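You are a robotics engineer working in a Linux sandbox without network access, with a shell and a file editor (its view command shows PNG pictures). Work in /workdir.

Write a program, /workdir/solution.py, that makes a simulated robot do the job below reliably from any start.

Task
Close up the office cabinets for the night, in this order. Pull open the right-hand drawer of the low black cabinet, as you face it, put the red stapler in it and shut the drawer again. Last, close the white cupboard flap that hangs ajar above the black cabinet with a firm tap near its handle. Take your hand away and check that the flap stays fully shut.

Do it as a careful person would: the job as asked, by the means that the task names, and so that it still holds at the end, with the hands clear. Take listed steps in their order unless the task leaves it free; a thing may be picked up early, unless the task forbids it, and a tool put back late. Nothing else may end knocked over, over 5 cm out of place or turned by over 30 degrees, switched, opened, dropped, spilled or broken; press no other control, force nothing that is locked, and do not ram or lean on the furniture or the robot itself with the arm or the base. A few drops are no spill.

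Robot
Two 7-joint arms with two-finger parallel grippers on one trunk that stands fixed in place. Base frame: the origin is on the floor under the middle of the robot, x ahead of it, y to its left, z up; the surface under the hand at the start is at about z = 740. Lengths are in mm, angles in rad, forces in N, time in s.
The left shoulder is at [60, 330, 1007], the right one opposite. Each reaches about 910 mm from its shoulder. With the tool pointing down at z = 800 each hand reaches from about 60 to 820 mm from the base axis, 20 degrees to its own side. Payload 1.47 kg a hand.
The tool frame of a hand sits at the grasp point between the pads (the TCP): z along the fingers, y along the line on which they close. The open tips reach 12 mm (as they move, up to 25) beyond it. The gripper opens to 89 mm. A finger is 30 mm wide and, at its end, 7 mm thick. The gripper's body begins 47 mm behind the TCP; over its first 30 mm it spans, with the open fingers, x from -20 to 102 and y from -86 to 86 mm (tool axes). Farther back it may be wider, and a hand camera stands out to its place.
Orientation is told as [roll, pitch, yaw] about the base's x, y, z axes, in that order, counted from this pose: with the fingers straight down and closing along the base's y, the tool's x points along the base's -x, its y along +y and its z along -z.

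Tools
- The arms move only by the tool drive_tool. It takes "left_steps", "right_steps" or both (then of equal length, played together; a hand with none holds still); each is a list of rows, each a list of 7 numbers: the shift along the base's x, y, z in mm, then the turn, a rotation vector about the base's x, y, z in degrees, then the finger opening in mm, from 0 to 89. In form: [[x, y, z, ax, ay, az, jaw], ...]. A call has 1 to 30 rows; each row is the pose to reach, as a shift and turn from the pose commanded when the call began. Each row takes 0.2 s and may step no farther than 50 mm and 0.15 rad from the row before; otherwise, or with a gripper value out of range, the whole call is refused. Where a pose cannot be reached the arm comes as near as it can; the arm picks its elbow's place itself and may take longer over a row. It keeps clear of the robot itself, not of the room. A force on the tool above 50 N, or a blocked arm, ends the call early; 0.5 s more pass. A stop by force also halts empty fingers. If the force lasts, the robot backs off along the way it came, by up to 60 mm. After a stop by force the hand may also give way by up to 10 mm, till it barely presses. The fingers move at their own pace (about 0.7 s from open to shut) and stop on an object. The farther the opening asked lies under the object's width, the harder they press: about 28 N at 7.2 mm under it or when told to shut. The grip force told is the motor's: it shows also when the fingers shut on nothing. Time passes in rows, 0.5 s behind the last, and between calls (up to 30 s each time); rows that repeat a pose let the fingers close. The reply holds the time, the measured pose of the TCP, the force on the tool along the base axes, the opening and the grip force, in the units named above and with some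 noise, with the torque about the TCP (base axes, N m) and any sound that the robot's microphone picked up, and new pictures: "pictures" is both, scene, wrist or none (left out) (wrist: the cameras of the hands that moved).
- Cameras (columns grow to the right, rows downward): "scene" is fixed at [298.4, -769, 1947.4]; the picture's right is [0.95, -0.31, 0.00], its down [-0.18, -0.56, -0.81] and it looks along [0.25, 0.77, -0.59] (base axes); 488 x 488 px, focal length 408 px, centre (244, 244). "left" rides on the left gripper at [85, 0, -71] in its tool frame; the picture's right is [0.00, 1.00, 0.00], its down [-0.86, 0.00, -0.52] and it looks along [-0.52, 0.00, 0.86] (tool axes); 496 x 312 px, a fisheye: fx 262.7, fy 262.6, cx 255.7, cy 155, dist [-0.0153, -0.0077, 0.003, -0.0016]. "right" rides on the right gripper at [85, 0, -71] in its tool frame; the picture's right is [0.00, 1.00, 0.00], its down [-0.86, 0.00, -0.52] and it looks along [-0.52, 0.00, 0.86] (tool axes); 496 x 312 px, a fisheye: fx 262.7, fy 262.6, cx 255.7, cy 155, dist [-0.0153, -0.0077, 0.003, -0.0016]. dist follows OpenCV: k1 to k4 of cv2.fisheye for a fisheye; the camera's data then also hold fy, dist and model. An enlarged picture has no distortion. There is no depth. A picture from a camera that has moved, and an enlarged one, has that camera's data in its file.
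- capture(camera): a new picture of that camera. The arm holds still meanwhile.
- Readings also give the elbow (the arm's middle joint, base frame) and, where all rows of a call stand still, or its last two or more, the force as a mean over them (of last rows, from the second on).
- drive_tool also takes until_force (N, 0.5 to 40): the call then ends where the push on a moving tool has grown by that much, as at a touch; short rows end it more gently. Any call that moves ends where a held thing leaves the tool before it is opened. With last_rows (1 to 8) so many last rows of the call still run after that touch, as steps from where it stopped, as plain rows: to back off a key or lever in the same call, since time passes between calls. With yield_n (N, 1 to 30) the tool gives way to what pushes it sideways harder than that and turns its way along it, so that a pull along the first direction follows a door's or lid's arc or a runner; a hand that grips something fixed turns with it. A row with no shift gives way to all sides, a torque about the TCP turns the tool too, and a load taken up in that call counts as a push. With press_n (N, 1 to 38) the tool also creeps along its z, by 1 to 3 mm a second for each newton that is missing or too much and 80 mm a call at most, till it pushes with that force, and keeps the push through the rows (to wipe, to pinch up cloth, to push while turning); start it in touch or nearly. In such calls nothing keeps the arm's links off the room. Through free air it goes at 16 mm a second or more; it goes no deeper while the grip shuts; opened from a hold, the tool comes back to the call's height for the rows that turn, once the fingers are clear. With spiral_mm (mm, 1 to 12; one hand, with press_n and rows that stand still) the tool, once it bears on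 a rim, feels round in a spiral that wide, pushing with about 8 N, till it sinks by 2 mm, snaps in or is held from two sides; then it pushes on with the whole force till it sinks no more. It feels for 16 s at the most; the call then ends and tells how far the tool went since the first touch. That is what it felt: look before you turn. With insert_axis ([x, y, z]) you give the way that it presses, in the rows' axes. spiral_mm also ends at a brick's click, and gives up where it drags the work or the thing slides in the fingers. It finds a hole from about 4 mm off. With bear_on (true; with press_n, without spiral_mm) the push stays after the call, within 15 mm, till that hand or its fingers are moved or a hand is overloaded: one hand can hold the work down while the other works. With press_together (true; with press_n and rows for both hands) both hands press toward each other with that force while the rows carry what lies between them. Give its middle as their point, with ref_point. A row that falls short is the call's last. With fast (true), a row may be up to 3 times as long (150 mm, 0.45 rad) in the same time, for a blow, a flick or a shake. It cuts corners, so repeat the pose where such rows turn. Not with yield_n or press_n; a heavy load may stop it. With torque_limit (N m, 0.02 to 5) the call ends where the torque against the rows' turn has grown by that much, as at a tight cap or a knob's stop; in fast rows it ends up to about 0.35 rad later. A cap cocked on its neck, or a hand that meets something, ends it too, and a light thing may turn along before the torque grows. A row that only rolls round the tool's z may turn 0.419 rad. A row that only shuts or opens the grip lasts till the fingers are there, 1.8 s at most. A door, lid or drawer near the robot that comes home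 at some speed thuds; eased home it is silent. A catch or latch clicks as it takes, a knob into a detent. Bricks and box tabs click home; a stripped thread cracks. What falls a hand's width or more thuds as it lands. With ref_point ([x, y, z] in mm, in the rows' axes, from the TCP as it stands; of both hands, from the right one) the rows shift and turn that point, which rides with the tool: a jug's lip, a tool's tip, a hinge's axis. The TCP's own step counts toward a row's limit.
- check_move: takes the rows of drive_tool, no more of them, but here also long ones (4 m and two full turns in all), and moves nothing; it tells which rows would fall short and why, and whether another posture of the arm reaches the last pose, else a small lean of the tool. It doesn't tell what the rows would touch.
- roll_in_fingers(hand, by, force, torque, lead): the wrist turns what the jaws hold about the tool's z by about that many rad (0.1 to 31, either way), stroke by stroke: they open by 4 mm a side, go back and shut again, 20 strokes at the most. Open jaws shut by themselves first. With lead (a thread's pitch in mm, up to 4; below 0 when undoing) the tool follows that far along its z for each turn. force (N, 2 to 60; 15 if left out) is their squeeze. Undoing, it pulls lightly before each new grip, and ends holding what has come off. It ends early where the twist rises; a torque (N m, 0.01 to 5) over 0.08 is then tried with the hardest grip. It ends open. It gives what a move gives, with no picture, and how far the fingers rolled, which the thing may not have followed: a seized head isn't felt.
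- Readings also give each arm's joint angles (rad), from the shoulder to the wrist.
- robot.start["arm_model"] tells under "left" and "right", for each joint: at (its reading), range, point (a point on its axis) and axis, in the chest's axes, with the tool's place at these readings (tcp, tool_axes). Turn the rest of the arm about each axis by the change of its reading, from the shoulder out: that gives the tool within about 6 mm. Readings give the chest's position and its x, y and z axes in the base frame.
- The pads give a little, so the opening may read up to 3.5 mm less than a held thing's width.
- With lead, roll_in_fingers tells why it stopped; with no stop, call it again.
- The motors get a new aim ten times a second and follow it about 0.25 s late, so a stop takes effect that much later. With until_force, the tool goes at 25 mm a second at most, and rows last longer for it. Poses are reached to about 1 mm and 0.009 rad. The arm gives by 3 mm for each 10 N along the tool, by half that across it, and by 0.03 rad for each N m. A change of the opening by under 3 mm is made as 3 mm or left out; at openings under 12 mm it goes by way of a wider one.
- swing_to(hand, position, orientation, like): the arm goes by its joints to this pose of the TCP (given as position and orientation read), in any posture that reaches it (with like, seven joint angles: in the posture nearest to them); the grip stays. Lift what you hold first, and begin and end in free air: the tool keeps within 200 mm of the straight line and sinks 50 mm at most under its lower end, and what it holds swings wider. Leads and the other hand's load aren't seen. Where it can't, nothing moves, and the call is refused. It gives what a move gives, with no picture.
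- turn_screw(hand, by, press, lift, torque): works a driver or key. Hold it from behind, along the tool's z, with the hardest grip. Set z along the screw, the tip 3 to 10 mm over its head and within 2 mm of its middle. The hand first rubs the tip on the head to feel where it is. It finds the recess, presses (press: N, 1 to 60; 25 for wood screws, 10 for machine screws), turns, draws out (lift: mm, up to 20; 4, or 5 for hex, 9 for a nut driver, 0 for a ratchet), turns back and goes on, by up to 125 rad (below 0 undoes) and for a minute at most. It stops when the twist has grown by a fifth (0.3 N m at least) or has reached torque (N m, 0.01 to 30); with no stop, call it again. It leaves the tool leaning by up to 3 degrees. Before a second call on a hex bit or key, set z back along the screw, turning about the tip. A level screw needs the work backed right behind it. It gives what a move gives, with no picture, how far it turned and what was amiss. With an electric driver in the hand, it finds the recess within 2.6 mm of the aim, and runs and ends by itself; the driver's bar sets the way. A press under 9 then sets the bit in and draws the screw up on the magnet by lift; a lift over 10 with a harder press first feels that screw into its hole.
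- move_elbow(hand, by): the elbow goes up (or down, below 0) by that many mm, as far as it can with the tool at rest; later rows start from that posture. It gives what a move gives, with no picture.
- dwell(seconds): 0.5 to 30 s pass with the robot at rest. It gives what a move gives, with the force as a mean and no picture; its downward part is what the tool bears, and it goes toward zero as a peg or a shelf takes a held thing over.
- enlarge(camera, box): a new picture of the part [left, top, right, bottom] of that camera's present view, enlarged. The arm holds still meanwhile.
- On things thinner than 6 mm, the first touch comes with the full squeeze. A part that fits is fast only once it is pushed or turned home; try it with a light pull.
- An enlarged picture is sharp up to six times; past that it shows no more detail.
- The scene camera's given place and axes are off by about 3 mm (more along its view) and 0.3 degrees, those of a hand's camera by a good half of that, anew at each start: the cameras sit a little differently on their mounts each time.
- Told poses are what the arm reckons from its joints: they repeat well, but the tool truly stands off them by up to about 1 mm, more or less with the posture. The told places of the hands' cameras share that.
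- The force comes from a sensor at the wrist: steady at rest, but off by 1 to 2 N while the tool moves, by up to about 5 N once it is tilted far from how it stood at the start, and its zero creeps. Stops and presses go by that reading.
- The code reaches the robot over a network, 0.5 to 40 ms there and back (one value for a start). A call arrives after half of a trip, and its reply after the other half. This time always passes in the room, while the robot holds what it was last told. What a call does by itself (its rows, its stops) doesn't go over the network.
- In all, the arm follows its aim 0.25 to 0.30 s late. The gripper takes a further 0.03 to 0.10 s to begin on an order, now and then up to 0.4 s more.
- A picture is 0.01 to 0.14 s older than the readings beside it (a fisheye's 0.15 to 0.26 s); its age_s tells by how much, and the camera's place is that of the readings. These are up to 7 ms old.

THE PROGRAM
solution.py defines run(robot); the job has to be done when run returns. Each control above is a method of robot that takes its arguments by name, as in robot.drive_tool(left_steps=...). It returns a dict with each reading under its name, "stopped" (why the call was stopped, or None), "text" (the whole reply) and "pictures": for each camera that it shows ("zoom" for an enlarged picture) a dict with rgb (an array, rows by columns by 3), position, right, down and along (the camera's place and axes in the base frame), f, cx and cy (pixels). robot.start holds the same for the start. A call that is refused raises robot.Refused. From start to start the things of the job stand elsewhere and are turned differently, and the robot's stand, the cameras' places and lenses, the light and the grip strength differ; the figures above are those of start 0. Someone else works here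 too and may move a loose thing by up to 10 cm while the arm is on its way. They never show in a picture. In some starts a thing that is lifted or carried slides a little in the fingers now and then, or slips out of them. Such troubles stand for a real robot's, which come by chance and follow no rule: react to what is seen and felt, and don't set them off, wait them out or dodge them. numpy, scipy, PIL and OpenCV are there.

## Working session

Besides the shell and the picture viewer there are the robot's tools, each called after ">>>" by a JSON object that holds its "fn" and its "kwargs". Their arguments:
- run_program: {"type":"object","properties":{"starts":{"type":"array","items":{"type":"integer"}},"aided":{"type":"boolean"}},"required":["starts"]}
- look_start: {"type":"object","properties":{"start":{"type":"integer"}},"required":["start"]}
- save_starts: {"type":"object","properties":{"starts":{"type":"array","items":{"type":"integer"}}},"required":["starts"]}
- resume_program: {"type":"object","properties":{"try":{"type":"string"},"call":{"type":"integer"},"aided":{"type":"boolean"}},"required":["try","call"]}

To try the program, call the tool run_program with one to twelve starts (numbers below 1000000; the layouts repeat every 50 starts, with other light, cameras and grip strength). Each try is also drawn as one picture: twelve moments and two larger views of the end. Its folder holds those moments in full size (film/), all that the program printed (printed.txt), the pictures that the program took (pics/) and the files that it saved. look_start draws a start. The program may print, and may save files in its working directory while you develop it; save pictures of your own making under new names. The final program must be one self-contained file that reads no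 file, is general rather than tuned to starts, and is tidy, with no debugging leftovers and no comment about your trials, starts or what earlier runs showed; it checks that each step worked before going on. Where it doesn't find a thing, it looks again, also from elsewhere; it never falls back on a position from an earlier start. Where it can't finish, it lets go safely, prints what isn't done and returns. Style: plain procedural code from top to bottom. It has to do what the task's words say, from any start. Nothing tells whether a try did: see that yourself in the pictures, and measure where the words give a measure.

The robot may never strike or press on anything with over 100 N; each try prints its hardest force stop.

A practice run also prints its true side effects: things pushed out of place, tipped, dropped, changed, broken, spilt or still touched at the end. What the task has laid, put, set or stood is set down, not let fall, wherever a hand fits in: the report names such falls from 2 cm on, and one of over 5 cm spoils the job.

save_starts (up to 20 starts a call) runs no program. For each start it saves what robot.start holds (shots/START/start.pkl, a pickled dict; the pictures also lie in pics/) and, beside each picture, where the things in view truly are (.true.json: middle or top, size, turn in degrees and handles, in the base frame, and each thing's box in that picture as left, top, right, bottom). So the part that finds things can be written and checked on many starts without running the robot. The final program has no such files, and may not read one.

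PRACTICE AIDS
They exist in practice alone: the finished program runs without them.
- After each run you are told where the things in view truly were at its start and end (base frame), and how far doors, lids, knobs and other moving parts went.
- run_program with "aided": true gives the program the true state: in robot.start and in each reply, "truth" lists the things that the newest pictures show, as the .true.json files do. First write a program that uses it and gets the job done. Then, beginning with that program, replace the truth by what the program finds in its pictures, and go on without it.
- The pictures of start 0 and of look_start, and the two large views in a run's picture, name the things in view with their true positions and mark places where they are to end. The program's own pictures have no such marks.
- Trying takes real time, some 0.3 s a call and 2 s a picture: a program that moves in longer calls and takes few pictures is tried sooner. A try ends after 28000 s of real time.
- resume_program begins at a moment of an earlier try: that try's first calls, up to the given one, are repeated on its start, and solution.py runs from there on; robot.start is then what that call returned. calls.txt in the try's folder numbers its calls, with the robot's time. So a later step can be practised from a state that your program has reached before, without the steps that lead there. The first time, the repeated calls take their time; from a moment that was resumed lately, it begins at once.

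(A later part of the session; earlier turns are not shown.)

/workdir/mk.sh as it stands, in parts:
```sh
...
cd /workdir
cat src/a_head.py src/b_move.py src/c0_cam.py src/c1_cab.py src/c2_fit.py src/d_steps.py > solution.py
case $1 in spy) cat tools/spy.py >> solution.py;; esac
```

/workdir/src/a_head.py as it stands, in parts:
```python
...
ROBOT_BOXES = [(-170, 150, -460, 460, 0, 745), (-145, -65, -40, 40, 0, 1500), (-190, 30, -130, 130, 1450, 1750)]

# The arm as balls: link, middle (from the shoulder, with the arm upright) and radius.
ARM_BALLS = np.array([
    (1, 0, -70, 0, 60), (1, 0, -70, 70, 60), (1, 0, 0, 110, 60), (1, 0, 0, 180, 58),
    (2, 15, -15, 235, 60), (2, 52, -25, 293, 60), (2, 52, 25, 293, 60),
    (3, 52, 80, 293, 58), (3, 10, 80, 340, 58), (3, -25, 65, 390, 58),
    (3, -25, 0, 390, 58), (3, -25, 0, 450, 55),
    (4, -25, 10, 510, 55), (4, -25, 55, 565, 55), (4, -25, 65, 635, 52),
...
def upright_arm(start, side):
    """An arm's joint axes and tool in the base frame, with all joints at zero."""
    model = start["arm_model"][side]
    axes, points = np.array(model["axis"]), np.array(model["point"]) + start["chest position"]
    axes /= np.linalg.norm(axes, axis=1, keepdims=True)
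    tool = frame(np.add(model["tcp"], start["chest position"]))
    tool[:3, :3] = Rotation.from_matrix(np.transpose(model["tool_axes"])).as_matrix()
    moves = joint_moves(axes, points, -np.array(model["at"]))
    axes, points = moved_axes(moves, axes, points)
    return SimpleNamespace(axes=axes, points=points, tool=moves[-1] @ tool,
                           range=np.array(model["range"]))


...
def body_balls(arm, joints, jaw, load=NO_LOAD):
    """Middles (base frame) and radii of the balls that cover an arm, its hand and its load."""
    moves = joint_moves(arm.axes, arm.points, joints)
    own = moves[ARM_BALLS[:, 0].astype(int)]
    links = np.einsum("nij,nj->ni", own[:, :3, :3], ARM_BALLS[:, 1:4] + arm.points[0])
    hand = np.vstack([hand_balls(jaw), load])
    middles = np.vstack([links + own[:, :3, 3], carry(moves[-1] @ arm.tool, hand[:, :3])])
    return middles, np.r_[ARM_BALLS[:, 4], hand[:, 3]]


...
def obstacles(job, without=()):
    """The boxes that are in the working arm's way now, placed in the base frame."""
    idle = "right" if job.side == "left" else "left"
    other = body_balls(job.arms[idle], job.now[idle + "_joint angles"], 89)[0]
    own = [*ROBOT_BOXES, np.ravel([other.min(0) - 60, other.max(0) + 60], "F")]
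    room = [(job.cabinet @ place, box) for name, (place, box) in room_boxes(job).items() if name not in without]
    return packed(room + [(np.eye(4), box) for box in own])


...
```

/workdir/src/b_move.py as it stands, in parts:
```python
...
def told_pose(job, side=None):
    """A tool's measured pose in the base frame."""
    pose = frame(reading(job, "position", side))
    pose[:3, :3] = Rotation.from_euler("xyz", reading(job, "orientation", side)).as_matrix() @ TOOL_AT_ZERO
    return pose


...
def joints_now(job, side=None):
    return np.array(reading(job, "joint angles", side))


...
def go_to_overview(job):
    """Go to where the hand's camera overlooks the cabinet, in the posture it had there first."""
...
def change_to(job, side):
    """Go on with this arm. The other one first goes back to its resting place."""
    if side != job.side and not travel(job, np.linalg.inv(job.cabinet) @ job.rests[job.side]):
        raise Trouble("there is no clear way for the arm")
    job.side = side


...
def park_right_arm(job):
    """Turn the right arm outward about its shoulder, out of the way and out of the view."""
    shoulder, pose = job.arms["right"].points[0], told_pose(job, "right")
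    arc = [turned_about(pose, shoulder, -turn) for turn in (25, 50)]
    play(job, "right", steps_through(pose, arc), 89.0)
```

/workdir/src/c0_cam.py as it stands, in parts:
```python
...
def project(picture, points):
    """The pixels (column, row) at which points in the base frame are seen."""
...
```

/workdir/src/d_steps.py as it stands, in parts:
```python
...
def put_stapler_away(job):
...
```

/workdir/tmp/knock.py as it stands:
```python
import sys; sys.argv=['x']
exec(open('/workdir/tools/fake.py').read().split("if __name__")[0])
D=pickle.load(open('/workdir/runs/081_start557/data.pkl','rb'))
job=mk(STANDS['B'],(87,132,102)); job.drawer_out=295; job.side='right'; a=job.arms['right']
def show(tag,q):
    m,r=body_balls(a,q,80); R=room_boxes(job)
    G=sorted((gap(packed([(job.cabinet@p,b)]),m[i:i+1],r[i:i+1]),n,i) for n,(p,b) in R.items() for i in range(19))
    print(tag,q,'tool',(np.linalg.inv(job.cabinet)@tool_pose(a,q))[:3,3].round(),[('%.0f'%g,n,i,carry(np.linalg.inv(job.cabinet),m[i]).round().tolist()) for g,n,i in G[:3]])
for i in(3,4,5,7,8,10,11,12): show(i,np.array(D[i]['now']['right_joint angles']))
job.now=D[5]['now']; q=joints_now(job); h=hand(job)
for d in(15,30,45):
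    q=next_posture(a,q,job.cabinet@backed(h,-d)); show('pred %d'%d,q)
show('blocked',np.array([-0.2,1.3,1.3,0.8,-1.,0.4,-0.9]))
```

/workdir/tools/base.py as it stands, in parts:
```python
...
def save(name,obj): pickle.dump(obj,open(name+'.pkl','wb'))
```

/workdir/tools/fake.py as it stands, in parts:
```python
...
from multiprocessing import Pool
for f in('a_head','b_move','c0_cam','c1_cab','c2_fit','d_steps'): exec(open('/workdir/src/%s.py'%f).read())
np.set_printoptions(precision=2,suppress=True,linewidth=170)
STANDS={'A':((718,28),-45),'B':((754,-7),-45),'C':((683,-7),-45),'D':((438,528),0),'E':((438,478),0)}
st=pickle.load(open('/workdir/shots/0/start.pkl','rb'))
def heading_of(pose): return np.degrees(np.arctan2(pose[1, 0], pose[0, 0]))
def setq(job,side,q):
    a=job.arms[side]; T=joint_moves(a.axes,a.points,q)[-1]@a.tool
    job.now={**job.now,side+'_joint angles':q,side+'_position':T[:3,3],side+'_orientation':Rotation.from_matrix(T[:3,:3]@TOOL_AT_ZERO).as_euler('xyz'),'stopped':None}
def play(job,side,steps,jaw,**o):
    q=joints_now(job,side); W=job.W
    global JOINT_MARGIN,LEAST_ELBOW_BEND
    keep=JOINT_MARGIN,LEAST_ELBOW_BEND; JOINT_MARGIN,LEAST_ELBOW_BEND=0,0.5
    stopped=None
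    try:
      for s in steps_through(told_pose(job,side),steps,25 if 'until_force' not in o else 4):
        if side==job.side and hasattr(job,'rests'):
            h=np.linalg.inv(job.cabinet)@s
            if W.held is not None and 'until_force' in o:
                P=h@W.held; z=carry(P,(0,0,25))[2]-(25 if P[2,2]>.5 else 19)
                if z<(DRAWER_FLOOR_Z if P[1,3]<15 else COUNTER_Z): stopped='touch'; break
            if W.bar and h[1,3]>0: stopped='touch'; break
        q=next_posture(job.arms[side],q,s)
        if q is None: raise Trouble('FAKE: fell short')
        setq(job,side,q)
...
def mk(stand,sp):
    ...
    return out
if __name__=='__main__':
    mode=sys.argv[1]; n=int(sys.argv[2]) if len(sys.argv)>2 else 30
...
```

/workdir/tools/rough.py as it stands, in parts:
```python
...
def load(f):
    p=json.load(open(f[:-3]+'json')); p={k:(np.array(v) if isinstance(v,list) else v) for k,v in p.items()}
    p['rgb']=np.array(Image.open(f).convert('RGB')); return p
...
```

```bash
cd /workdir && python3 tmp/knock.py; ls runs/081_start557 runs/081_start557/film runs/081_start557/pics | head -80; cat runs/081_start557/calls.txt | sed -n 25,60p | cut -c1-160; python3 - <<'E'
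import json,glob
for f in glob.glob('/workdir/shots/7/**/*.true.json',recursive=True):
    for t in json.load(open(f))['things']:
        print(f.split('/')[-1],{k:v for k,v in t.items() if k!='box'})
E
```

```text
3 [-0.39  0.07  1.06  1.77 -1.09  0.69  1.29] tool [ -89. -100. 1189.] [('269', 'flap', 18, [-210.0, -222.0, 1288.0]), ('275', 'flap handle', 18, [-210.0, -222.0, 1288.0]), ('279', 'drawer front', 14, [-231.0, -321.0, 1240.0])]
4 [-0.45  1.17  1.33  1.22 -1.03  0.42 -0.73] tool [  95.   11. 1072.] [('65', 'colour meter', 5, [-9.0, -583.0, 1087.0]), ('99', 'colour meter', 4, [-55.0, -634.0, 1081.0]), ('106', 'colour meter', 11, [62.0, -427.0, 1133.0])]
5 [-0.33  1.25  1.28  1.08 -1.03  0.41 -0.78] tool [  94.   40. 1034.] [('40', 'colour meter', 5, [-21.0, -552.0, 1061.0]), ('76', 'colour meter', 10, [49.0, -456.0, 1106.0]), ('80', 'colour meter', 11, [55.0, -397.0, 1101.0])]
7 [-0.45  1.14  1.3   1.23 -0.99  0.41 -0.73] tool [  93.   10. 1073.] [('73', 'colour meter', 5, [-11.0, -584.0, 1094.0]), ('105', 'colour meter', 4, [-57.0, -636.0, 1088.0]), ('112', 'colour meter', 11, [59.0, -427.0, 1139.0])]
8 [-0.32  1.24  1.25  1.07 -0.99  0.39 -0.78] tool [  96.   41. 1033.] [('43', 'colour meter', 5, [-22.0, -551.0, 1064.0]), ('79', 'colour meter', 10, [47.0, -455.0, 1109.0]), ('82', 'colour meter', 11, [53.0, -395.0, 1102.0])]
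10 [-0.35  0.97  1.11  1.22 -1.05  0.43 -0.56] tool [  80.   15. 1080.] [('117', 'colour meter', 5, [-35.0, -574.0, 1135.0]), ('141', 'colour meter', 4, [-79.0, -626.0, 1123.0]), ('157', 'colour meter', 11, [25.0, -413.0, 1180.0])]
11 [-0.22  1.09  1.04  1.07 -1.06  0.42 -0.61] tool [  87.   44. 1037.] [('81', 'colour meter', 5, [-41.0, -542.0, 1101.0]), ('114', 'colour meter', 4, [-81.0, -598.0, 1098.0]), ('123', 'colour meter', 10, [17.0, -441.0, 1152.0])]
12 [-0.03  1.26  1.04  0.73 -1.    0.48 -0.77] tool [  94.   81. 1012.] [('41', 'colour meter', 5, [-72.0, -493.0, 1050.0]), ('84', 'colour meter', 4, [-99.0, -557.0, 1059.0]), ('89', 'colour meter', 6, [-99.0, -484.0, 1092.0])]
pred 15 [-0.26  1.29  1.28  0.99 -1.02  0.43 -0.81] tool [  94.   53. 1025.] [('31', 'colour meter', 5, [-31.0, -536.0, 1051.0]), ('66', 'colour meter', 10, [42.0, -442.0, 1096.0]), ('75', 'colour meter', 4, [-68.0, -595.0, 1054.0])]
pred 30 [-0.19  1.33  1.29  0.88 -1.    0.45 -0.86] tool [  95.   66. 1018.] [('23', 'colour meter', 5, [-43.0, -519.0, 1039.0]), ('57', 'colour meter', 10, [33.0, -428.0, 1085.0]), ('69', 'colour meter', 6, [-61.0, -513.0, 1086.0])]
pred 45 [-0.1   1.37  1.3   0.74 -0.97  0.48 -0.93] tool [  95.   79. 1011.] [('18', 'colour meter', 5, [-62.0, -499.0, 1027.0]), ('52', 'colour meter', 10, [20.0, -413.0, 1073.0]), ('63', 'colour meter', 6, [-77.0, -495.0, 1074.0])]
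blocked [-0.2  1.3  1.3  0.8 -1.   0.4 -0.9] tool [ 146.   51. 1076.] [('31', 'colour meter', 5, [-43.0, -521.0, 1049.0]), ('71', 'colour meter', 10, [40.0, -440.0, 1101.0]), ('74', 'colour meter', 4, [-75.0, -583.0, 1052.0])]
runs/081_start557:
calls.txt
data.pkl
film
film.png
pics
printed.txt
solution.py
trace.txt

runs/081_start557/film:
00_0s.png
01_18s.png
02_49s.png
03_60s.png
04_82s.png
05_93s.png
06_111s.png
07_125s.png
08_152s.png
09_171s.png
10_209s.png
11_232s.png

runs/081_start557/pics:
034_left.json
034_left.png
039_left.json
039_left.png
043_left.json
043_left.png
047_left.json
047_left.png
054_right.json
054_right.png
058_right.json
058_right.png
061_right.json
061_right.png
066_right.json
066_right.png
070_right.json
070_right.png
073_right.json
073_right.png
078_right.json
078_right.png
082_right.json
082_right.png
085_right.json
085_right.png
089_right.json
089_right.png
092_right.json
092_right.png
095_right.json
095_right.png
106_right.json
106_right.png
109_right.json
109_right.png
113_right.json
113_right.png
116_right.json
116_right.png
119_right.json
119_right.png
123_right.json
123_right.png
132_right.json
132_right.png
146_left.json
146_left.png
151_left.json
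151_left.png
158_left.json
158_left.png
25 54.6 s drive_tool
26 55.6 s dwell
27 55.6 s capture
28 59.1 s drive_tool
29 59.8 s drive_tool
30 60.8 s dwell
31 60.8 s capture
32 65.8 s drive_tool
33 66.8 s dwell
34 66.8 s capture
35 71.5 s drive_tool
36 72.5 s dwell
37 72.5 s capture
38 81.9 s drive_tool
39 86.0 s drive_tool
40 86.9 s drive_tool
41 87.9 s dwell
42 87.9 s capture
43 92.3 s drive_tool
44 93.3 s dwell
45 93.3 s capture
46 96.0 s drive_tool
47 97.0 s dwell
48 97.0 s capture
49 99.2 s drive_tool
50 100.1 s drive_tool
51 101.1 s dwell
52 101.2 s capture
53 104.1 s drive_tool
54 105.1 s dwell
55 105.1 s capture
56 107.7 s drive_tool
57 108.7 s dwell
58 108.7 s capture
59 111.2 s drive_tool
60 112.4 s drive_tool
000_scene.true.json {'name': 'right base drawer', 'centre': [899.0, 138.0, 841.0], 'handles': [[754.0, -7.0, 858.0]], 'moves': 'slides', 'axis': [-0.71, -0.71, 0.0], 'now': 0.0, 'shut_open': [0.0, 374.0]}
000_scene.true.json {'name': 'stapler', 'centre': [851.0, 21.0, 971.0], 'size': [150.0, 38.0, 32.0], 'yaw': 68.0, 'tilt': 0, 'foot_top_z': [955.0, 987.0]}
000_scene.true.json {'name': 'right cupboard flap', 'centre': [722.0, 250.0, 1580.0], 'handles': [[659.0, 186.0, 1452.0]], 'moves': 'turns', 'axis': [-0.71, 0.71, 0.0], 'pivot': [552.0, 507.0, 1778.0], 'now': 20.0, 'shut_open': [0.0, 85.0]}
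000_scene.true.json {'name': 'price list', 'centre': [580.0, 339.0, 959.0], 'size': [150.0, 210.0, 8.0], 'yaw': 39.0, 'tilt': 0, 'foot_top_z': [955.0, 963.0]}
000_scene.true.json {'name': 'service log', 'centre': [318.0, 601.0, 961.0], 'size': [200.0, 280.0, 12.0], 'yaw': 45.0, 'tilt': 0, 'foot_top_z': [955.0, 967.0]}
000_scene.true.json {'name': 'colour meter', 'centre': [477.0, -432.0, 855.0], 'size': [137.0, 180.0, 230.0], 'yaw': -105.0, 'tilt': 0, 'foot_top_z': [740.0, 970.0]}
000_right.true.json {'name': 'right base drawer', 'centre': [899.0, 138.0, 841.0], 'handles': [[754.0, -7.0, 858.0]], 'moves': 'slides', 'axis': [-0.71, -0.71, 0.0], 'now': 0.0, 'shut_open': [0.0, 374.0]}
000_right.true.json {'name': 'stapler', 'centre': [851.0, 21.0, 971.0], 'size': [150.0, 38.0, 32.0], 'yaw': 68.0, 'tilt': 0, 'foot_top_z': [955.0, 987.0]}
000_right.true.json {'name': 'right cupboard flap', 'centre': [722.0, 250.0, 1580.0], 'handles': [[659.0, 186.0, 1452.0]], 'moves': 'turns', 'axis': [-0.71, 0.71, 0.0], 'pivot': [552.0, 507.0, 1778.0], 'now': 20.0, 'shut_open': [0.0, 85.0]}
000_right.true.json {'name': 'price list', 'centre': [580.0, 339.0, 959.0], 'size': [150.0, 210.0, 8.0], 'yaw': 39.0, 'tilt': 0, 'foot_top_z': [955.0, 963.0]}
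000_right.true.json {'name': 'service log', 'centre': [318.0, 601.0, 961.0], 'size': [200.0, 280.0, 12.0], 'yaw': 45.0, 'tilt': 0, 'foot_top_z': [955.0, 967.0]}
000_right.true.json {'name': 'colour meter', 'centre': [477.0, -432.0, 855.0], 'size': [137.0, 180.0, 230.0], 'yaw': -105.0, 'tilt': 0, 'foot_top_z': [740.0, 970.0]}
000_left.true.json {'name': 'right base drawer', 'centre': [899.0, 138.0, 841.0], 'handles': [[754.0, -7.0, 858.0]], 'moves': 'slides', 'axis': [-0.71, -0.71, 0.0], 'now': 0.0, 'shut_open': [0.0, 374.0]}
000_left.true.json {'name': 'stapler', 'centre': [851.0, 21.0, 971.0], 'size': [150.0, 38.0, 32.0], 'yaw': 68.0, 'tilt': 0, 'foot_top_z': [955.0, 987.0]}
000_left.true.json {'name': 'right cupboard flap', 'centre': [722.0, 250.0, 1580.0], 'handles': [[659.0, 186.0, 1452.0]], 'moves': 'turns', 'axis': [-0.71, 0.71, 0.0], 'pivot': [552.0, 507.0, 1778.0], 'now': 20.0, 'shut_open': [0.0, 85.0]}
000_left.true.json {'name': 'price list', 'centre': [580.0, 339.0, 959.0], 'size': [150.0, 210.0, 8.0], 'yaw': 39.0, 'tilt': 0, 'foot_top_z': [955.0, 963.0]}
000_left.true.json {'name': 'service log', 'centre': [318.0, 601.0, 961.0], 'size': [200.0, 280.0, 12.0], 'yaw': 45.0, 'tilt': 0, 'foot_top_z': [955.0, 967.0]}
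000_left.true.json {'name': 'colour meter', 'centre': [477.0, -432.0, 855.0], 'size': [137.0, 180.0, 230.0], 'yaw': -105.0, 'tilt': 0, 'foot_top_z': [740.0, 970.0]}
```

View /workdir/runs/081_start557/film/06_111s.png

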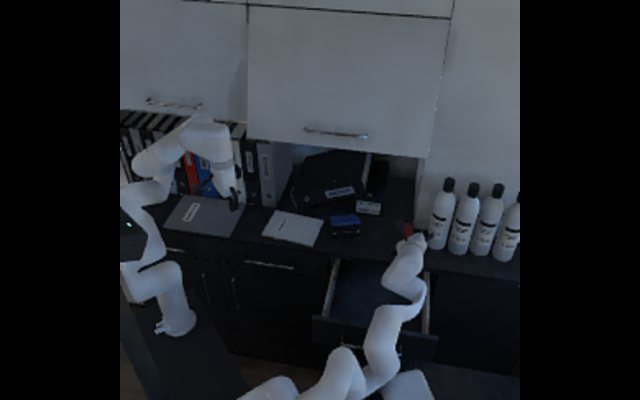

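```bash
cd /workdir && grep -n "blocked" runs/081_start557/trace.txt | cut -c1-900; python3 - <<'E'
import pickle
D=pickle.load(open('/workdir/runs/081_start557/data.pkl','rb'))
for i in (4,5,8,11,12): print(i,D[i]['now']['right_elbow'],D[i]['now']['right_joint angles'])
E
cat tools/spy.py
```

```text
18:   play r t99 n2 [ 100.   69. 1031.] miss 22 F [-1.2  1.6 -1.1] T [-0.02 -0.08 -0.17] w 80.0 q [-0.2  1.3  1.3  0.8 -1.   0.4 -0.9] {'until_force': 4} stopped in row 2 (right hand): the arm was blocked (forearm on something outside); the commanded pos ['the right forearm leant on something, up to 56 N', 'hardest press of base, trunk or arm so far: 55 N', 'stops so far: 1']
25:   play r t111 n2 [  98.   76. 1030.] miss 18 F [-1.1  1.3 -0.7] T [-0.01 -0.06 -0.16] w 80.0 q [-0.1  1.3  1.3  0.8 -0.9  0.5 -0.9] {'until_force': 4} stopped in row 2 (right hand): the arm was blocked (forearm on something outside); the commanded pos ['the right forearm leant on something, up to 54 N', 'hardest press of base, trunk or arm so far: 55 N', 'stops so far: 2']
4 [330.0, -402.9, 1109.1] [-0.447, 1.173, 1.335, 1.215, -1.031, 0.421, -0.73]
5 [344.0, -373.0, 1084.0] [-0.325, 1.255, 1.285, 1.077, -1.026, 0.408, -0.777]
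8 [344.0, -370.2, 1086.0] [-0.316, 1.241, 1.251, 1.075, -0.99, 0.386, -0.784]
11 [335.1, -345.8, 1119.9] [-0.223, 1.087, 1.042, 1.068, -1.059, 0.421, -0.609]
12 [348.1, -291.9, 1071.1] [-0.026, 1.262, 1.044, 0.728, -1.004, 0.485, -0.771]

# ---- dev only
np.set_printoptions(precision=2,suppress=True,linewidth=200)
import pickle
def heading_of(pose): return np.degrees(np.arctan2(pose[1, 0], pose[0, 0]))
_log=open('trace.txt','w'); DATA=[]; _J=[]
def log(*a): print(*a,file=_log); _log.flush()
def _extra(r): return [l for l in r['text'].split('\n') if not l.startswith(('left','right','chest','t:','pictures','stopped'))] or ''
_play=play
def play(job,side,steps,jaw,**o):
    s=_play(job,side,steps,jaw,**o)
    if job.cabinet is not None and side==job.side:
        r=job.now; e=np.linalg.norm(told_pose(job)[:3,3]-steps[-1][:3,3])
        log('   play',side[0],'t%.0f n%d'%(r['t'],len(steps)),hand(job)[:3,3].round(),'miss %.0f'%e,'F',(np.array(r[side+'_force'])@job.cabinet[:3,:3]).round(1),'T',np.array(r[side+'_torque']),'w',r[side+'_grip_width'],'q',joints_now(job).round(1),o or '',(s or '')[:100],_extra(r))
    return s
def look(job):
    job.now = job.robot.dwell(seconds=0.5)
    r=job.robot.capture(camera=job.side); pic=r["pictures"][job.side]
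    DATA.append(dict(tag='look',pic=pic,truth=r.get('truth',[]),cabinet=job.cabinet,out=job.drawer_out,side=job.side,stapler=job.stapler,now={k:v for k,v in job.now.items() if k not in('pictures','arm_model')}))
    return pic
def _P(p): return None if p is None else '%s h%.0f r%.0f'%(p[:3,3].round(),heading_of(p),np.degrees(np.arctan2(p[2,1],p[2,2])))
def _true(job):
    T={t['name']:t for t in DATA[-1]['truth']} if DATA else {}
    o=[]
    if 'stapler' in T: t=T['stapler']; o.append('stapler '+_P(np.linalg.inv(job.cabinet)@frame(t['centre'][:2]+[t['foot_top_z'][0]],t['yaw']))+' tilt %d'%t['tilt'])
    if 'right base drawer' in T: t=T['right base drawer']; o.append('handle %s out %.1f'%(carry(np.linalg.inv(job.cabinet),t['handles'][0]).round(),t['now']))
    if 'right cupboard flap' in T: o.append('flap %.1f'%T['right cupboard flap']['now'])
    return 'TRUE '+'; '.join(o) if o else ''
def _wrap(name,what):
    f=globals()[name]
    def g(job,*a,**k):
        try: r=f(job,*a,**k)
        except Trouble as e: log(name,'TROUBLE',e); raise
        if DATA and name!='plan_carry' and DATA[-1]['tag']=='look': DATA[-1]['tag']=name
        if what: log(name,'#%d'%(len(DATA)-1),r if isinstance(r,(bool,float,np.bool_)) else '',what(job),_true(job))
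        return r
    globals()[name]=g
_wrap('find_cabinet',lambda j:_P(j.cabinet)); _wrap('measure_drawer',lambda j:'%.1f'%j.drawer_out); _wrap('measure_flap',lambda j:j.flap_angle)
_wrap('find_stapler',lambda j:(_P(j.stapler),'punch',_P(j.punch))); _wrap('stapler_stayed',lambda j:_P(j.stapler)); _wrap('joint_width',lambda j:''); _wrap('stapler_seen',lambda j:_P(j.stapler)); _wrap('lift_stapler',lambda j:(red_extent(DATA[-2]['pic']),red_extent(DATA[-1]['pic']),reading(j,'grip_width'),reading(j,'gripper_force'),'lean%.0f pitch%.0f h%.0f'%(np.degrees(np.arcsin(abs(hand(j)[2,1]))),np.degrees(np.arcsin(-hand(j)[2,2])),hand(j)[2,3]-967)))
STEPS[0]=(STEPS[0][0],find_cabinet)
_run=run
def run(robot):
    try: _run(robot)
    finally: pickle.dump(DATA,open('data.pkl','wb'))
```

```bash
cd /workdir && cat > tmp/ov.py <<'E'
import sys; sys.argv=['x']
exec(open('/workdir/tools/fake.py').read().split("if __name__")[0])
import json
from PIL import Image
S=pickle.load(open('/workdir/shots/0/start.pkl','rb'))
pic=S['pictures']['scene']; K=3
im=cv2.resize(pic['rgb'],None,fx=K,fy=K,interpolation=cv2.INTER_CUBIC)
im=np.clip((im/255.)**0.7*255,0,255).astype(np.uint8); raw=im.copy()
for side in('left','right'):
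    a=upright_arm(S,side); print(side,a.axes.round(2),(a.points-a.points[0]).round())
    m,r=body_balls(a,np.array(S[side+'_joint angles']),89)
    for i in range(19):
        p=(project(pic,m[i])+.5)*K; d=(m[i]-pic['position'])@np.array(pic['along'])
        cv2.circle(im,tuple(p.astype(int).tolist()),int(r[i]/d*pic['f']*K),(255,0,0),1); cv2.putText(im,str(i),tuple(p.astype(int).tolist()),0,.4,(0,0,255))
Image.fromarray(np.hstack([raw[400:,:800],im[400:,:800]])).save('/workdir/tmp/a.png')
E
python3 tmp/ov.py; grep -n "mirror\|\* (1, -1" tmp/src_twoarm/*.py | head
```

```text
left [[ 0.  0. -1.]
 [ 0.  1. -0.]
 [ 0. -0. -1.]
 [ 0.  1.  0.]
 [ 0.  0. -1.]
 [ 0.  1. -0.]
 [ 0.  0. -1.]] [[   0.    0.    0.]
 [   0.    0.    0.]
 [   0.    0.  293.]
 [  52.    0.  293.]
 [ -25.   -0.  636.]
 [ -25.   -0.  636.]
 [-101.    0.  732.]]
right [[ 0.  0.  1.]
 [ 0.  1. -0.]
 [-0. -0.  1.]
 [ 0.  1.  0.]
 [-0. -0.  1.]
 [ 0.  1. -0.]
 [-0.  0.  1.]] [[   0.    0.    0.]
 [  -0.    0.   -0.]
 [  -0.    0.  293.]
 [  53.   -0.  293.]
 [ -25.    0.  636.]
 [ -25.    0.  636.]
 [-101.    0.  733.]]
tmp/src_twoarm/a_head.py:187:    return np.vstack([HAND_BALLS, finger, finger * (1, -1, 1, 1)])
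```

View /workdir/tmp/a.png

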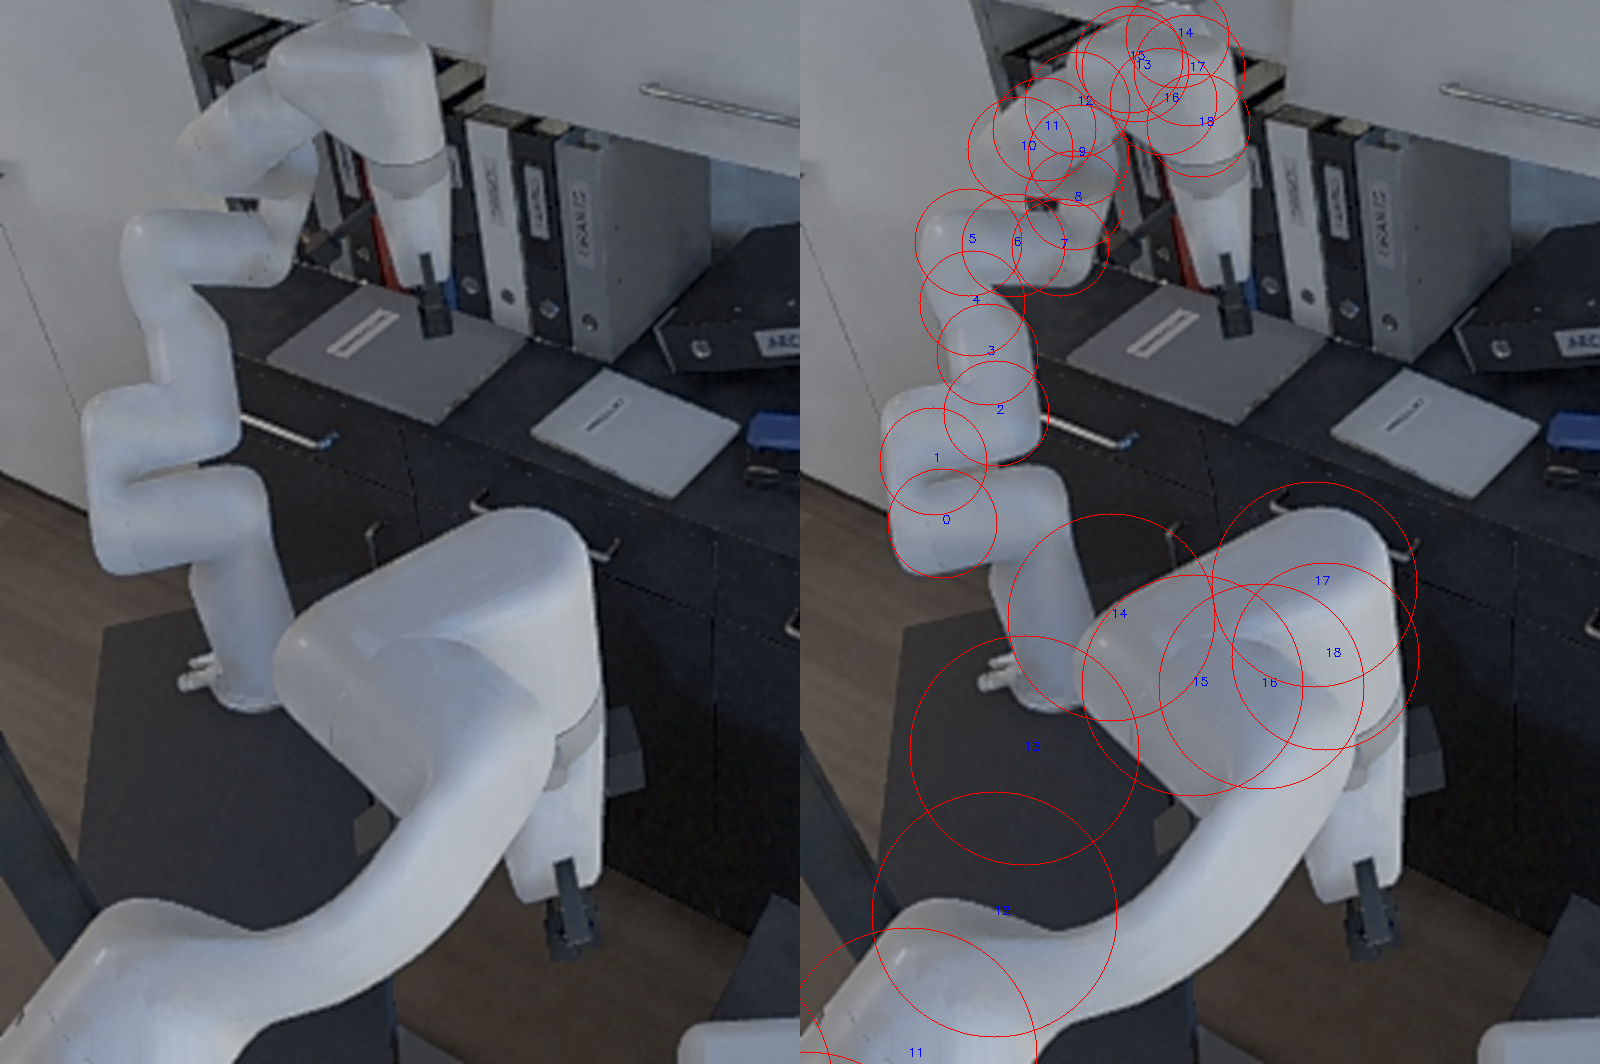

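```bash
cd /workdir && python3 - <<'E'
p='src/a_head.py'; s=open(p).read()
s=s.replace("# The arm as balls: link, middle (from the shoulder, with the arm upright) and radius.",
"# The left arm as balls: link, middle (from the shoulder, with the arm upright) and radius.\n# The right arm is its mirror image.")
s=s.replace('''    return SimpleNamespace(axes=axes, points=points, tool=moves[-1] @ tool,
                           range=np.array(model["range"]))''','''    middles = points[0] + ARM_BALLS[:, 1:4] * (1, 1 if side == "left" else -1, 1)
    return SimpleNamespace(axes=axes, points=points, middles=middles, tool=moves[-1] @ tool,
                           range=np.array(model["range"]))''')
s=s.replace('own[:, :3, :3], ARM_BALLS[:, 1:4] + arm.points[0])','own[:, :3, :3], arm.middles)')
s=s.replace('''"""An arm's joint axes and tool in the base frame, with all joints at zero."""''','''"""An arm's joint axes, balls and tool in the base frame, with all joints at zero."""''')
open(p,'w').write(s)
E
python3 tmp/ov.py >/dev/null; python3 tmp/knock.py; cat tools/rough_all.py
```

```text
3 [-0.39  0.07  1.06  1.77 -1.09  0.69  1.29] tool [ -89. -100. 1189.] [('269', 'flap', 18, [-210.0, -222.0, 1288.0]), ('270', 'colour meter', 0, [-289.0, -654.0, 1007.0]), ('275', 'flap handle', 18, [-210.0, -222.0, 1288.0])]
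4 [-0.45  1.17  1.33  1.22 -1.03  0.42 -0.73] tool [  95.   11. 1072.] [('15', 'colour meter', 7, [15.0, -587.0, 1038.0]), ('23', 'colour meter', 8, [57.0, -542.0, 1053.0]), ('48', 'colour meter', 9, [86.0, -493.0, 1078.0])]
5 [-0.33  1.25  1.28  1.08 -1.03  0.41 -0.78] tool [  94.   40. 1034.] [('-9', 'colour meter', 7, [1.0, -558.0, 1011.0]), ('-6', 'colour meter', 8, [44.0, -513.0, 1024.0]), ('17', 'colour meter', 9, [75.0, -464.0, 1047.0])]
7 [-0.45  1.14  1.3   1.23 -0.99  0.41 -0.73] tool [  93.   10. 1073.] [('23', 'colour meter', 7, [15.0, -590.0, 1046.0]), ('32', 'colour meter', 8, [56.0, -545.0, 1062.0]), ('57', 'colour meter', 9, [84.0, -495.0, 1087.0])]
8 [-0.32  1.24  1.25  1.07 -0.99  0.39 -0.78] tool [  96.   41. 1033.] [('-6', 'colour meter', 7, [1.0, -558.0, 1015.0]), ('-3', 'colour meter', 8, [44.0, -514.0, 1027.0]), ('20', 'colour meter', 9, [74.0, -464.0, 1050.0])]
10 [-0.35  0.97  1.11  1.22 -1.05  0.43 -0.56] tool [  80.   15. 1080.] [('72', 'colour meter', 7, [1.0, -583.0, 1094.0]), ('85', 'colour meter', 8, [38.0, -537.0, 1115.0]), ('111', 'colour meter', 9, [60.0, -484.0, 1141.0])]
11 [-0.22  1.09  1.04  1.07 -1.06  0.42 -0.61] tool [  87.   44. 1037.] [('35', 'colour meter', 7, [-8.0, -553.0, 1059.0]), ('47', 'colour meter', 8, [31.0, -507.0, 1077.0]), ('72', 'colour meter', 9, [56.0, -455.0, 1102.0])]
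12 [-0.03  1.26  1.04  0.73 -1.    0.48 -0.77] tool [  94.   81. 1012.] [('-7', 'colour meter', 7, [-42.0, -503.0, 1005.0]), ('-4', 'colour meter', 8, [2.0, -462.0, 1024.0]), ('30', 'colour meter', 9, [32.0, -414.0, 1052.0])]
pred 15 [-0.26  1.29  1.28  0.99 -1.02  0.43 -0.81] tool [  94.   53. 1025.] [('-17', 'colour meter', 8, [34.0, -498.0, 1013.0]), ('-17', 'colour meter', 7, [-10.0, -542.0, 1000.0]), ('6', 'colour meter', 9, [66.0, -450.0, 1036.0])]
pred 30 [-0.19  1.33  1.29  0.88 -1.    0.45 -0.86] tool [  95.   66. 1018.] [('-30', 'colour meter', 8, [21.0, -482.0, 1000.0]), ('-21', 'colour meter', 7, [-24.0, -524.0, 988.0]), ('-5', 'colour meter', 9, [56.0, -435.0, 1024.0])]
pred 45 [-0.1   1.37  1.3   0.74 -0.97  0.48 -0.93] tool [  95.   79. 1011.] [('-40', 'colour meter', 8, [3.0, -464.0, 987.0]), ('-17', 'colour meter', 7, [-44.0, -504.0, 975.0]), ('-9', 'colour meter', 9, [40.0, -419.0, 1011.0])]
blocked [-0.2  1.3  1.3  0.8 -1.   0.4 -0.9] tool [ 146.   51. 1076.] [('-17', 'colour meter', 8, [26.0, -488.0, 1013.0]), ('-16', 'colour meter', 7, [-22.0, -525.0, 998.0]), ('10', 'colour meter', 9, [63.0, -445.0, 1040.0])]

exec(open('/workdir/tools/rough.py').read().split("if __name__")[0])
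ks=[int(a) for a in sys.argv[1:]] or sorted(int(d) for d in os.listdir('/workdir/shots'))
with Pool() as P: R=P.map(one,ks,4)
E=np.array([r[4] for r in R]); M=np.array([r[3] for r in R])
print(len(R),'mean',E.mean(0),'std',E.std(0),'max',abs(E).max(0),'match min/med',M.min().round(2),np.median(M).round(2),'time %.1f'%np.mean([r[6] for r in R]))
for k,p,f,m,e,t,dt in R:
    if abs(e[:2]).max()>25 or abs(e[2])>3.5: print(k,'cam',np.round(p),'f%.0f'%f,'match %.2f'%m,'err',e.round(),'true',t.round())
```

View /workdir/tmp/a.png

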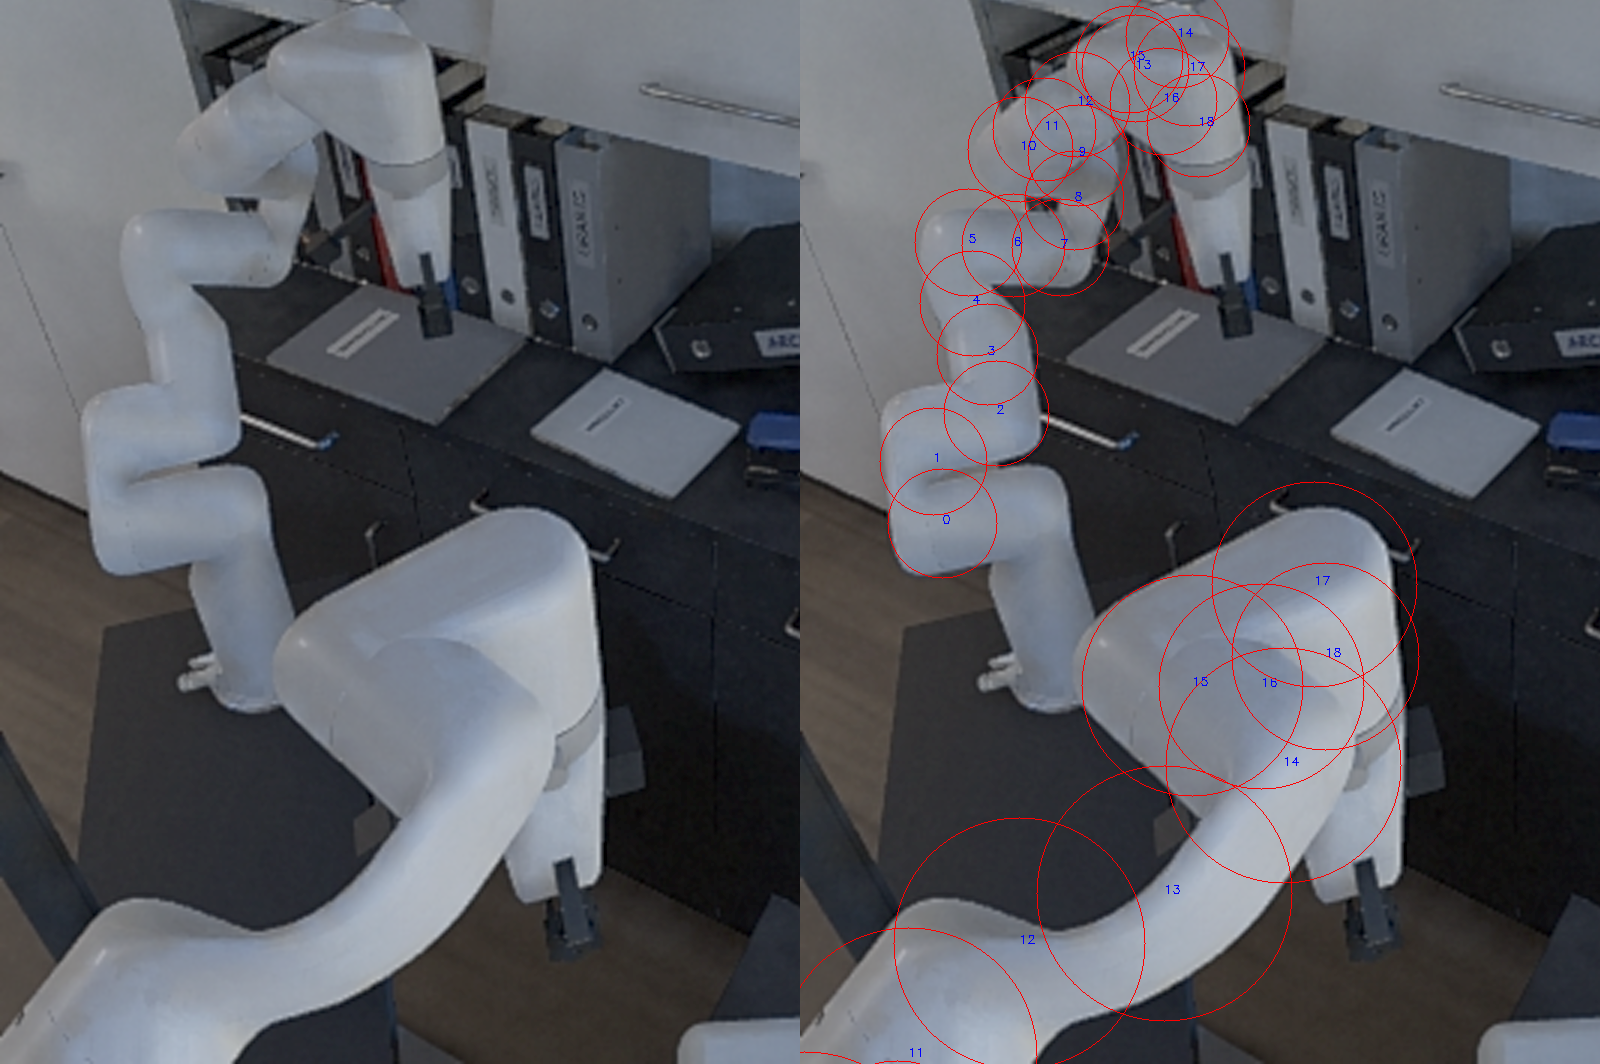

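```bash
cd /workdir && grep -v "'ok'" tmp/stat1.txt | head -20; nproc; time python3 tmp/stat.py B87,132,102 B73,169,140 B114,121,128 B95,130,110 B80,150,105 B100,120,95 B60,160,120 B110,110,100 A100,140,115 C100,135,120
```

```text
30 layouts
('7B', (128, 123, 93), 'no grip within reach brought the stapler into the drawer', 4, [])
('7B', (73, 169, 140), 'no grip within reach brought the stapler into the drawer', 4, [])
('7B', (114, 121, 128), 'no grip within reach brought the stapler into the drawer', 4, [])
297 of 300 [  3 147 150]
2
30 layouts
('B87,132,102', (87, 132, 102), "the drawer's handle is out of reach", 10, ['Rl51 p33 x-51 h58 s5', 'Rl0 p54 x-0 h38 s0'])
('B73,169,140', (73, 169, 140), 'no grip within reach brought the stapler into the drawer', 8, [])
('B114,121,128', (114, 121, 128), 'no grip within reach brought the stapler into the drawer', 8, [])
('B95,130,110', (95, 130, 110), "the drawer's handle is out of reach", 10, ['Rl50 p33 x-66 h59 s5', 'Rl0 p54 x-0 h38 s0'])
('B80,150,105', (80, 150, 105), "the drawer's handle is out of reach", 10, ['Rl52 p28 x-66 h59 s3', 'Rl2 p54 x-0 h38 s0'])
('B100,120,95', (100, 120, 95), "the drawer's handle is out of reach", 10, ['Rl35 p38 x-52 h58 s4', 'Rl0 p54 x-0 h38 s0'])
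('B60,160,120', (60, 160, 120), 'no grip within reach brought the stapler into the drawer', 8, [])
('B110,110,100', (110, 110, 100), "the drawer's handle is out of reach", 10, ['Rl39 p38 x-51 h58 s4', 'Rl0 p54 x-0 h38 s0'])
('A100,140,115', (100, 140, 115), 'ok', 2, ['Ll51 p38 x1 h53 s5', 'Ll2 p72 x15 h41 s0'])
('C100,135,120', (100, 135, 120), 'ok', 2, ['Ll41 p48 x1 h54 s5', 'Ll2 p72 x15 h41 s0'])
2 of 10 [3 0 7]
real	0m39.391s
user	1m15.677s
sys	0m0.090s
```

```bash
cd /workdir && time python3 tools/fake.py known; cat > tmp/t14.py <<'E'
import sys; sys.argv=['x']
exec(open('/workdir/tools/fake.py').read().split("if __name__")[0])
job=mk(STANDS['B'],(87,132,102))
def box(job,s):
    o=body_balls(job.arms[s],joints_now(job,s),89)[0]; print(s,joints_now(job,s),o.min(0)-60,o.max(0)+60)
park_right_arm(job); box(job,'right'); job.rests={s:told_pose(job,s) for s in job.arms}; go_to_overview(job); job.drawer_out=job.W.out=296
print(job.postures)
put_stapler_away(job); change_to(job,'left'); box(job,'right'); box(job,'left'); go_to_overview(job); box(job,'left')
for k in STANDS:
    job=mk(STANDS[k],(87,132,102)); park_right_arm(job); go_to_overview(job); print(k,job.postures)
E
python3 tmp/t14.py
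```

```text
(0, (82, 68, 178), "the drawer's handle is out of reach", 2, [])
(1, (3, 106, 20), "the drawer's handle is out of reach", 2, [])
(2, (10, 177, -2), "the drawer's handle is out of reach", 2, [])
(3, (55, 126, -147), "the drawer's handle is out of reach", 2, [])
(4, (2, 64, 4), "the drawer's handle is out of reach", 2, [])
(6, (7, 170, 59), "the drawer's handle is out of reach", 2, [])
(7, (49, 88, 113), "the drawer's handle is out of reach", 2, [])
(8, (62, 86, -131), "the drawer's handle is out of reach", 2, [])
(9, (34, 181, 178), "the drawer's handle is out of reach", 2, [])
(10, (48, 126, 136), "the drawer's handle is out of reach", 2, [])
(11, (51, 120, 52), "the drawer's handle is out of reach", 2, [])
(12, (60, 114, 111), "the drawer's handle is out of reach", 2, [])
(14, (35, 112, -24), "the drawer's handle is out of reach", 2, [])
(15, (54, 158, -170), "the drawer's handle is out of reach", 2, [])
(16, (47, 69, -173), "the drawer's handle is out of reach", 2, [])
(18, (2, 183, 25), "the drawer's handle is out of reach", 2, [])
(19, (47, 132, -63), "the drawer's handle is out of reach", 2, [])
(20, (38, 103, -128), "the drawer's handle is out of reach", 2, [])
(21, (-1, 116, -26), "the drawer's handle is out of reach", 2, [])
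(22, (32, 139, 44), "the drawer's handle is out of reach", 2, [])
(23, (41, 133, 41), "the drawer's handle is out of reach", 2, [])
(25, (66, 144, -126), "the drawer's handle is out of reach", 2, [])
(27, (54, 112, -11), "the drawer's handle is out of reach", 2, [])
(28, (54, 173, 90), "the drawer's handle is out of reach", 2, [])
known 6 of 30 max time 7 grips [24  5  1]
right [ 0.71 -0.92 -0.57  1.69 -0.57  2.21 -2.29] [-146.8  -657.92  946.89] [ 348.4  -216.75 1541.8 ]
{'left': array([ 1.19,  0.11, -0.55,  1.71, -0.94,  0.66,  1.24])}
right [ 0.7  -0.92 -0.57  1.69 -0.56  2.21 -2.29] [-146.89 -657.84  946.89] [ 348.41 -216.46 1541.84]
left [ 1.52 -0.89 -0.57  1.69 -0.54  2.18 -2.34] [-72.87 195.77 946.9 ] [ 431.15  624.93 1541.84]
left [ 1.15  0.1  -0.5   1.71 -0.95  0.66  1.25] [ -63.77 -148.6   946.9 ] [ 692.03  394.44 1413.07]
A {'left': array([ 0.94, -0.08, -0.26,  1.89, -1.06,  0.69,  1.31])}
B {'left': array([ 1.19,  0.11, -0.55,  1.71, -0.94,  0.66,  1.24])}
C {'left': array([ 0.95, -0.08, -0.16,  1.88, -1.07,  0.79,  1.37])}
D {'left': array([-0.05, -1.2 ,  0.1 ,  2.66, -0.73,  0.98,  0.99])}
E {'left': array([-0.01, -1.18,  0.24,  2.62, -0.65,  1.07,  1.08])}
real	0m32.828s
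user	1m3.093s
sys	0m0.077s
```

```bash
cd /workdir && python3 - <<'E'
p='src/a_head.py'; s=open(p).read()
s=s.replace('''    other = body_balls(job.arms[idle], job.now[idle + "_joint angles"], 89)[0]
    own = [*ROBOT_BOXES, np.ravel([other.min(0) - 60, other.max(0) + 60], "F")]
''','''    parts = np.split(body_balls(job.arms[idle], job.now[idle + "_joint angles"], 89)[0], (4, 12))
    own = ROBOT_BOXES + [np.ravel([part.min(0) - 80, part.max(0) + 80], "F") for part in parts]
''')
open(p,'w').write(s)
E
cat > tmp/t15.py <<'E'
import sys; A=sys.argv[1:]; sys.argv=['x']
src=open('/workdir/tools/fake.py').read().split("if __name__")[0]
if A: src=src.replace("/workdir/src/","/workdir/tmp/src_bak8/").replace("job.side","'left'").replace("hasattr(job,'rests')","hasattr(job,'cabinet')")
exec(src)
_ps=plan_slide
def plan_slide(job,t):
    w,g=_ps(job,t); print('   slide',t,len(w),g[:3,3].round(),g[:3,2].round(2)); return w,g
for k in STANDS:
    print(k)
    job=mk(STANDS[k],(40,110,50)); job.posture=None; park_right_arm(job); job.rests={}; go_to_overview(job)
    plan_slide(job,300); job.drawer_out=296; plan_slide(job,0)
E
python3 tmp/t15.py; diff tmp/src_bak8/b_move.py src/b_move.py | head -120
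```

```text
A
   slide 300 1 [-73.  -8. 861.] [ 0.32  0.88 -0.34]
   slide 0 1 [ -73. -304.  861.] [ 0.32  0.88 -0.34]
B
   slide 300 1 [-73.  -8. 861.] [ 0.32  0.88 -0.34]
   slide 0 1 [ -73. -304.  861.] [ 0.32  0.88 -0.34]
C
   slide 300 1 [-70.  -8. 862.] [ 0.    0.87 -0.5 ]
   slide 0 1 [ -73. -304.  861.] [ 0.32  0.88 -0.34]
D
   slide 300 1 [-73.  -8. 861.] [ 0.32  0.88 -0.34]
   slide 0 1 [ -71. -304.  861.] [ 0.16  0.93 -0.34]
E
   slide 300 1 [-73.  -8. 861.] [ 0.32  0.88 -0.34]
   slide 0 1 [ -71. -304.  861.] [ 0.16  0.93 -0.34]
10c10,15
< def told_pose(job, side="left"):
---
> def reading(job, name, side=None):
>     """The newest reading of an arm: of the working one, unless a side is given."""
>     return job.now[f"{side or job.side}_{name}"]
> 
> 
> def told_pose(job, side=None):
12,13c17,18
<     pose = frame(job.now[side + "_position"])
<     pose[:3, :3] = Rotation.from_euler("xyz", job.now[side + "_orientation"]).as_matrix() @ TOOL_AT_ZERO
---
>     pose = frame(reading(job, "position", side))
>     pose[:3, :3] = Rotation.from_euler("xyz", reading(job, "orientation", side)).as_matrix() @ TOOL_AT_ZERO
18c23
<     """The left tool's measured pose in the cabinet's frame."""
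---
>     """The working tool's measured pose in the cabinet's frame."""
22,23c27,28
< def joints_now(job, side="left"):
<     return np.array(job.now[side + "_joint angles"])
---
> def joints_now(job, side=None):
>     return np.array(reading(job, "joint angles", side))
41c46
<     """Drive the left tool through poses in the cabinet's frame."""
---
>     """Drive the working tool through poses in the cabinet's frame."""
43c48
<     return play(job, "left", steps, job.jaw, **options)
---
>     return play(job, job.side, steps, job.jaw, **options)
49,50c54,55
<     play(job, "left", [told_pose(job)] * 3, job.jaw, **options)
<     return job.now["left_grip_width"]
---
>     play(job, job.side, [told_pose(job)] * 3, job.jaw, **options)
>     return reading(job, "grip_width")
120c125
<     """Bring the left arm toward a posture, with the tool ending where it is, if the way is clear."""
---
>     """Bring the arm toward a posture, with the tool ending where it is, if the way is clear."""
122c127
<     if all(gap(boxes, *body_balls(job.arms["left"], joints, job.jaw)) > LEAST_GAP for joints in postures):
---
>     if all(gap(boxes, *body_balls(job.arms[job.side], joints, job.jaw)) > LEAST_GAP for joints in postures):
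124,125c129,130
<             job.now = job.robot.swing_to(hand="left", position=list(job.now["left_position"]),
<                                          orientation=list(job.now["left_orientation"]), like=like.tolist())
---
>             job.now = job.robot.swing_to(hand=job.side, position=list(reading(job, "position")),
>                                          orientation=list(reading(job, "orientation")), like=like.tolist())
132,133c137
<     if job.posture is None:
<         job.posture = joints_now(job)
---
>     posture = job.postures.setdefault(job.side, joints_now(job))
136c140
<         change = job.posture - joints_now(job)
---
>         change = posture - joints_now(job)
138a143,149
> 
> 
> def change_to(job, side):
>     """Go on with this arm. The other one first goes back to its resting place."""
>     if side != job.side and not travel(job, np.linalg.inv(job.cabinet) @ job.rests[job.side]):
>         raise Trouble("there is no clear way for the arm")
>     job.side = side
```

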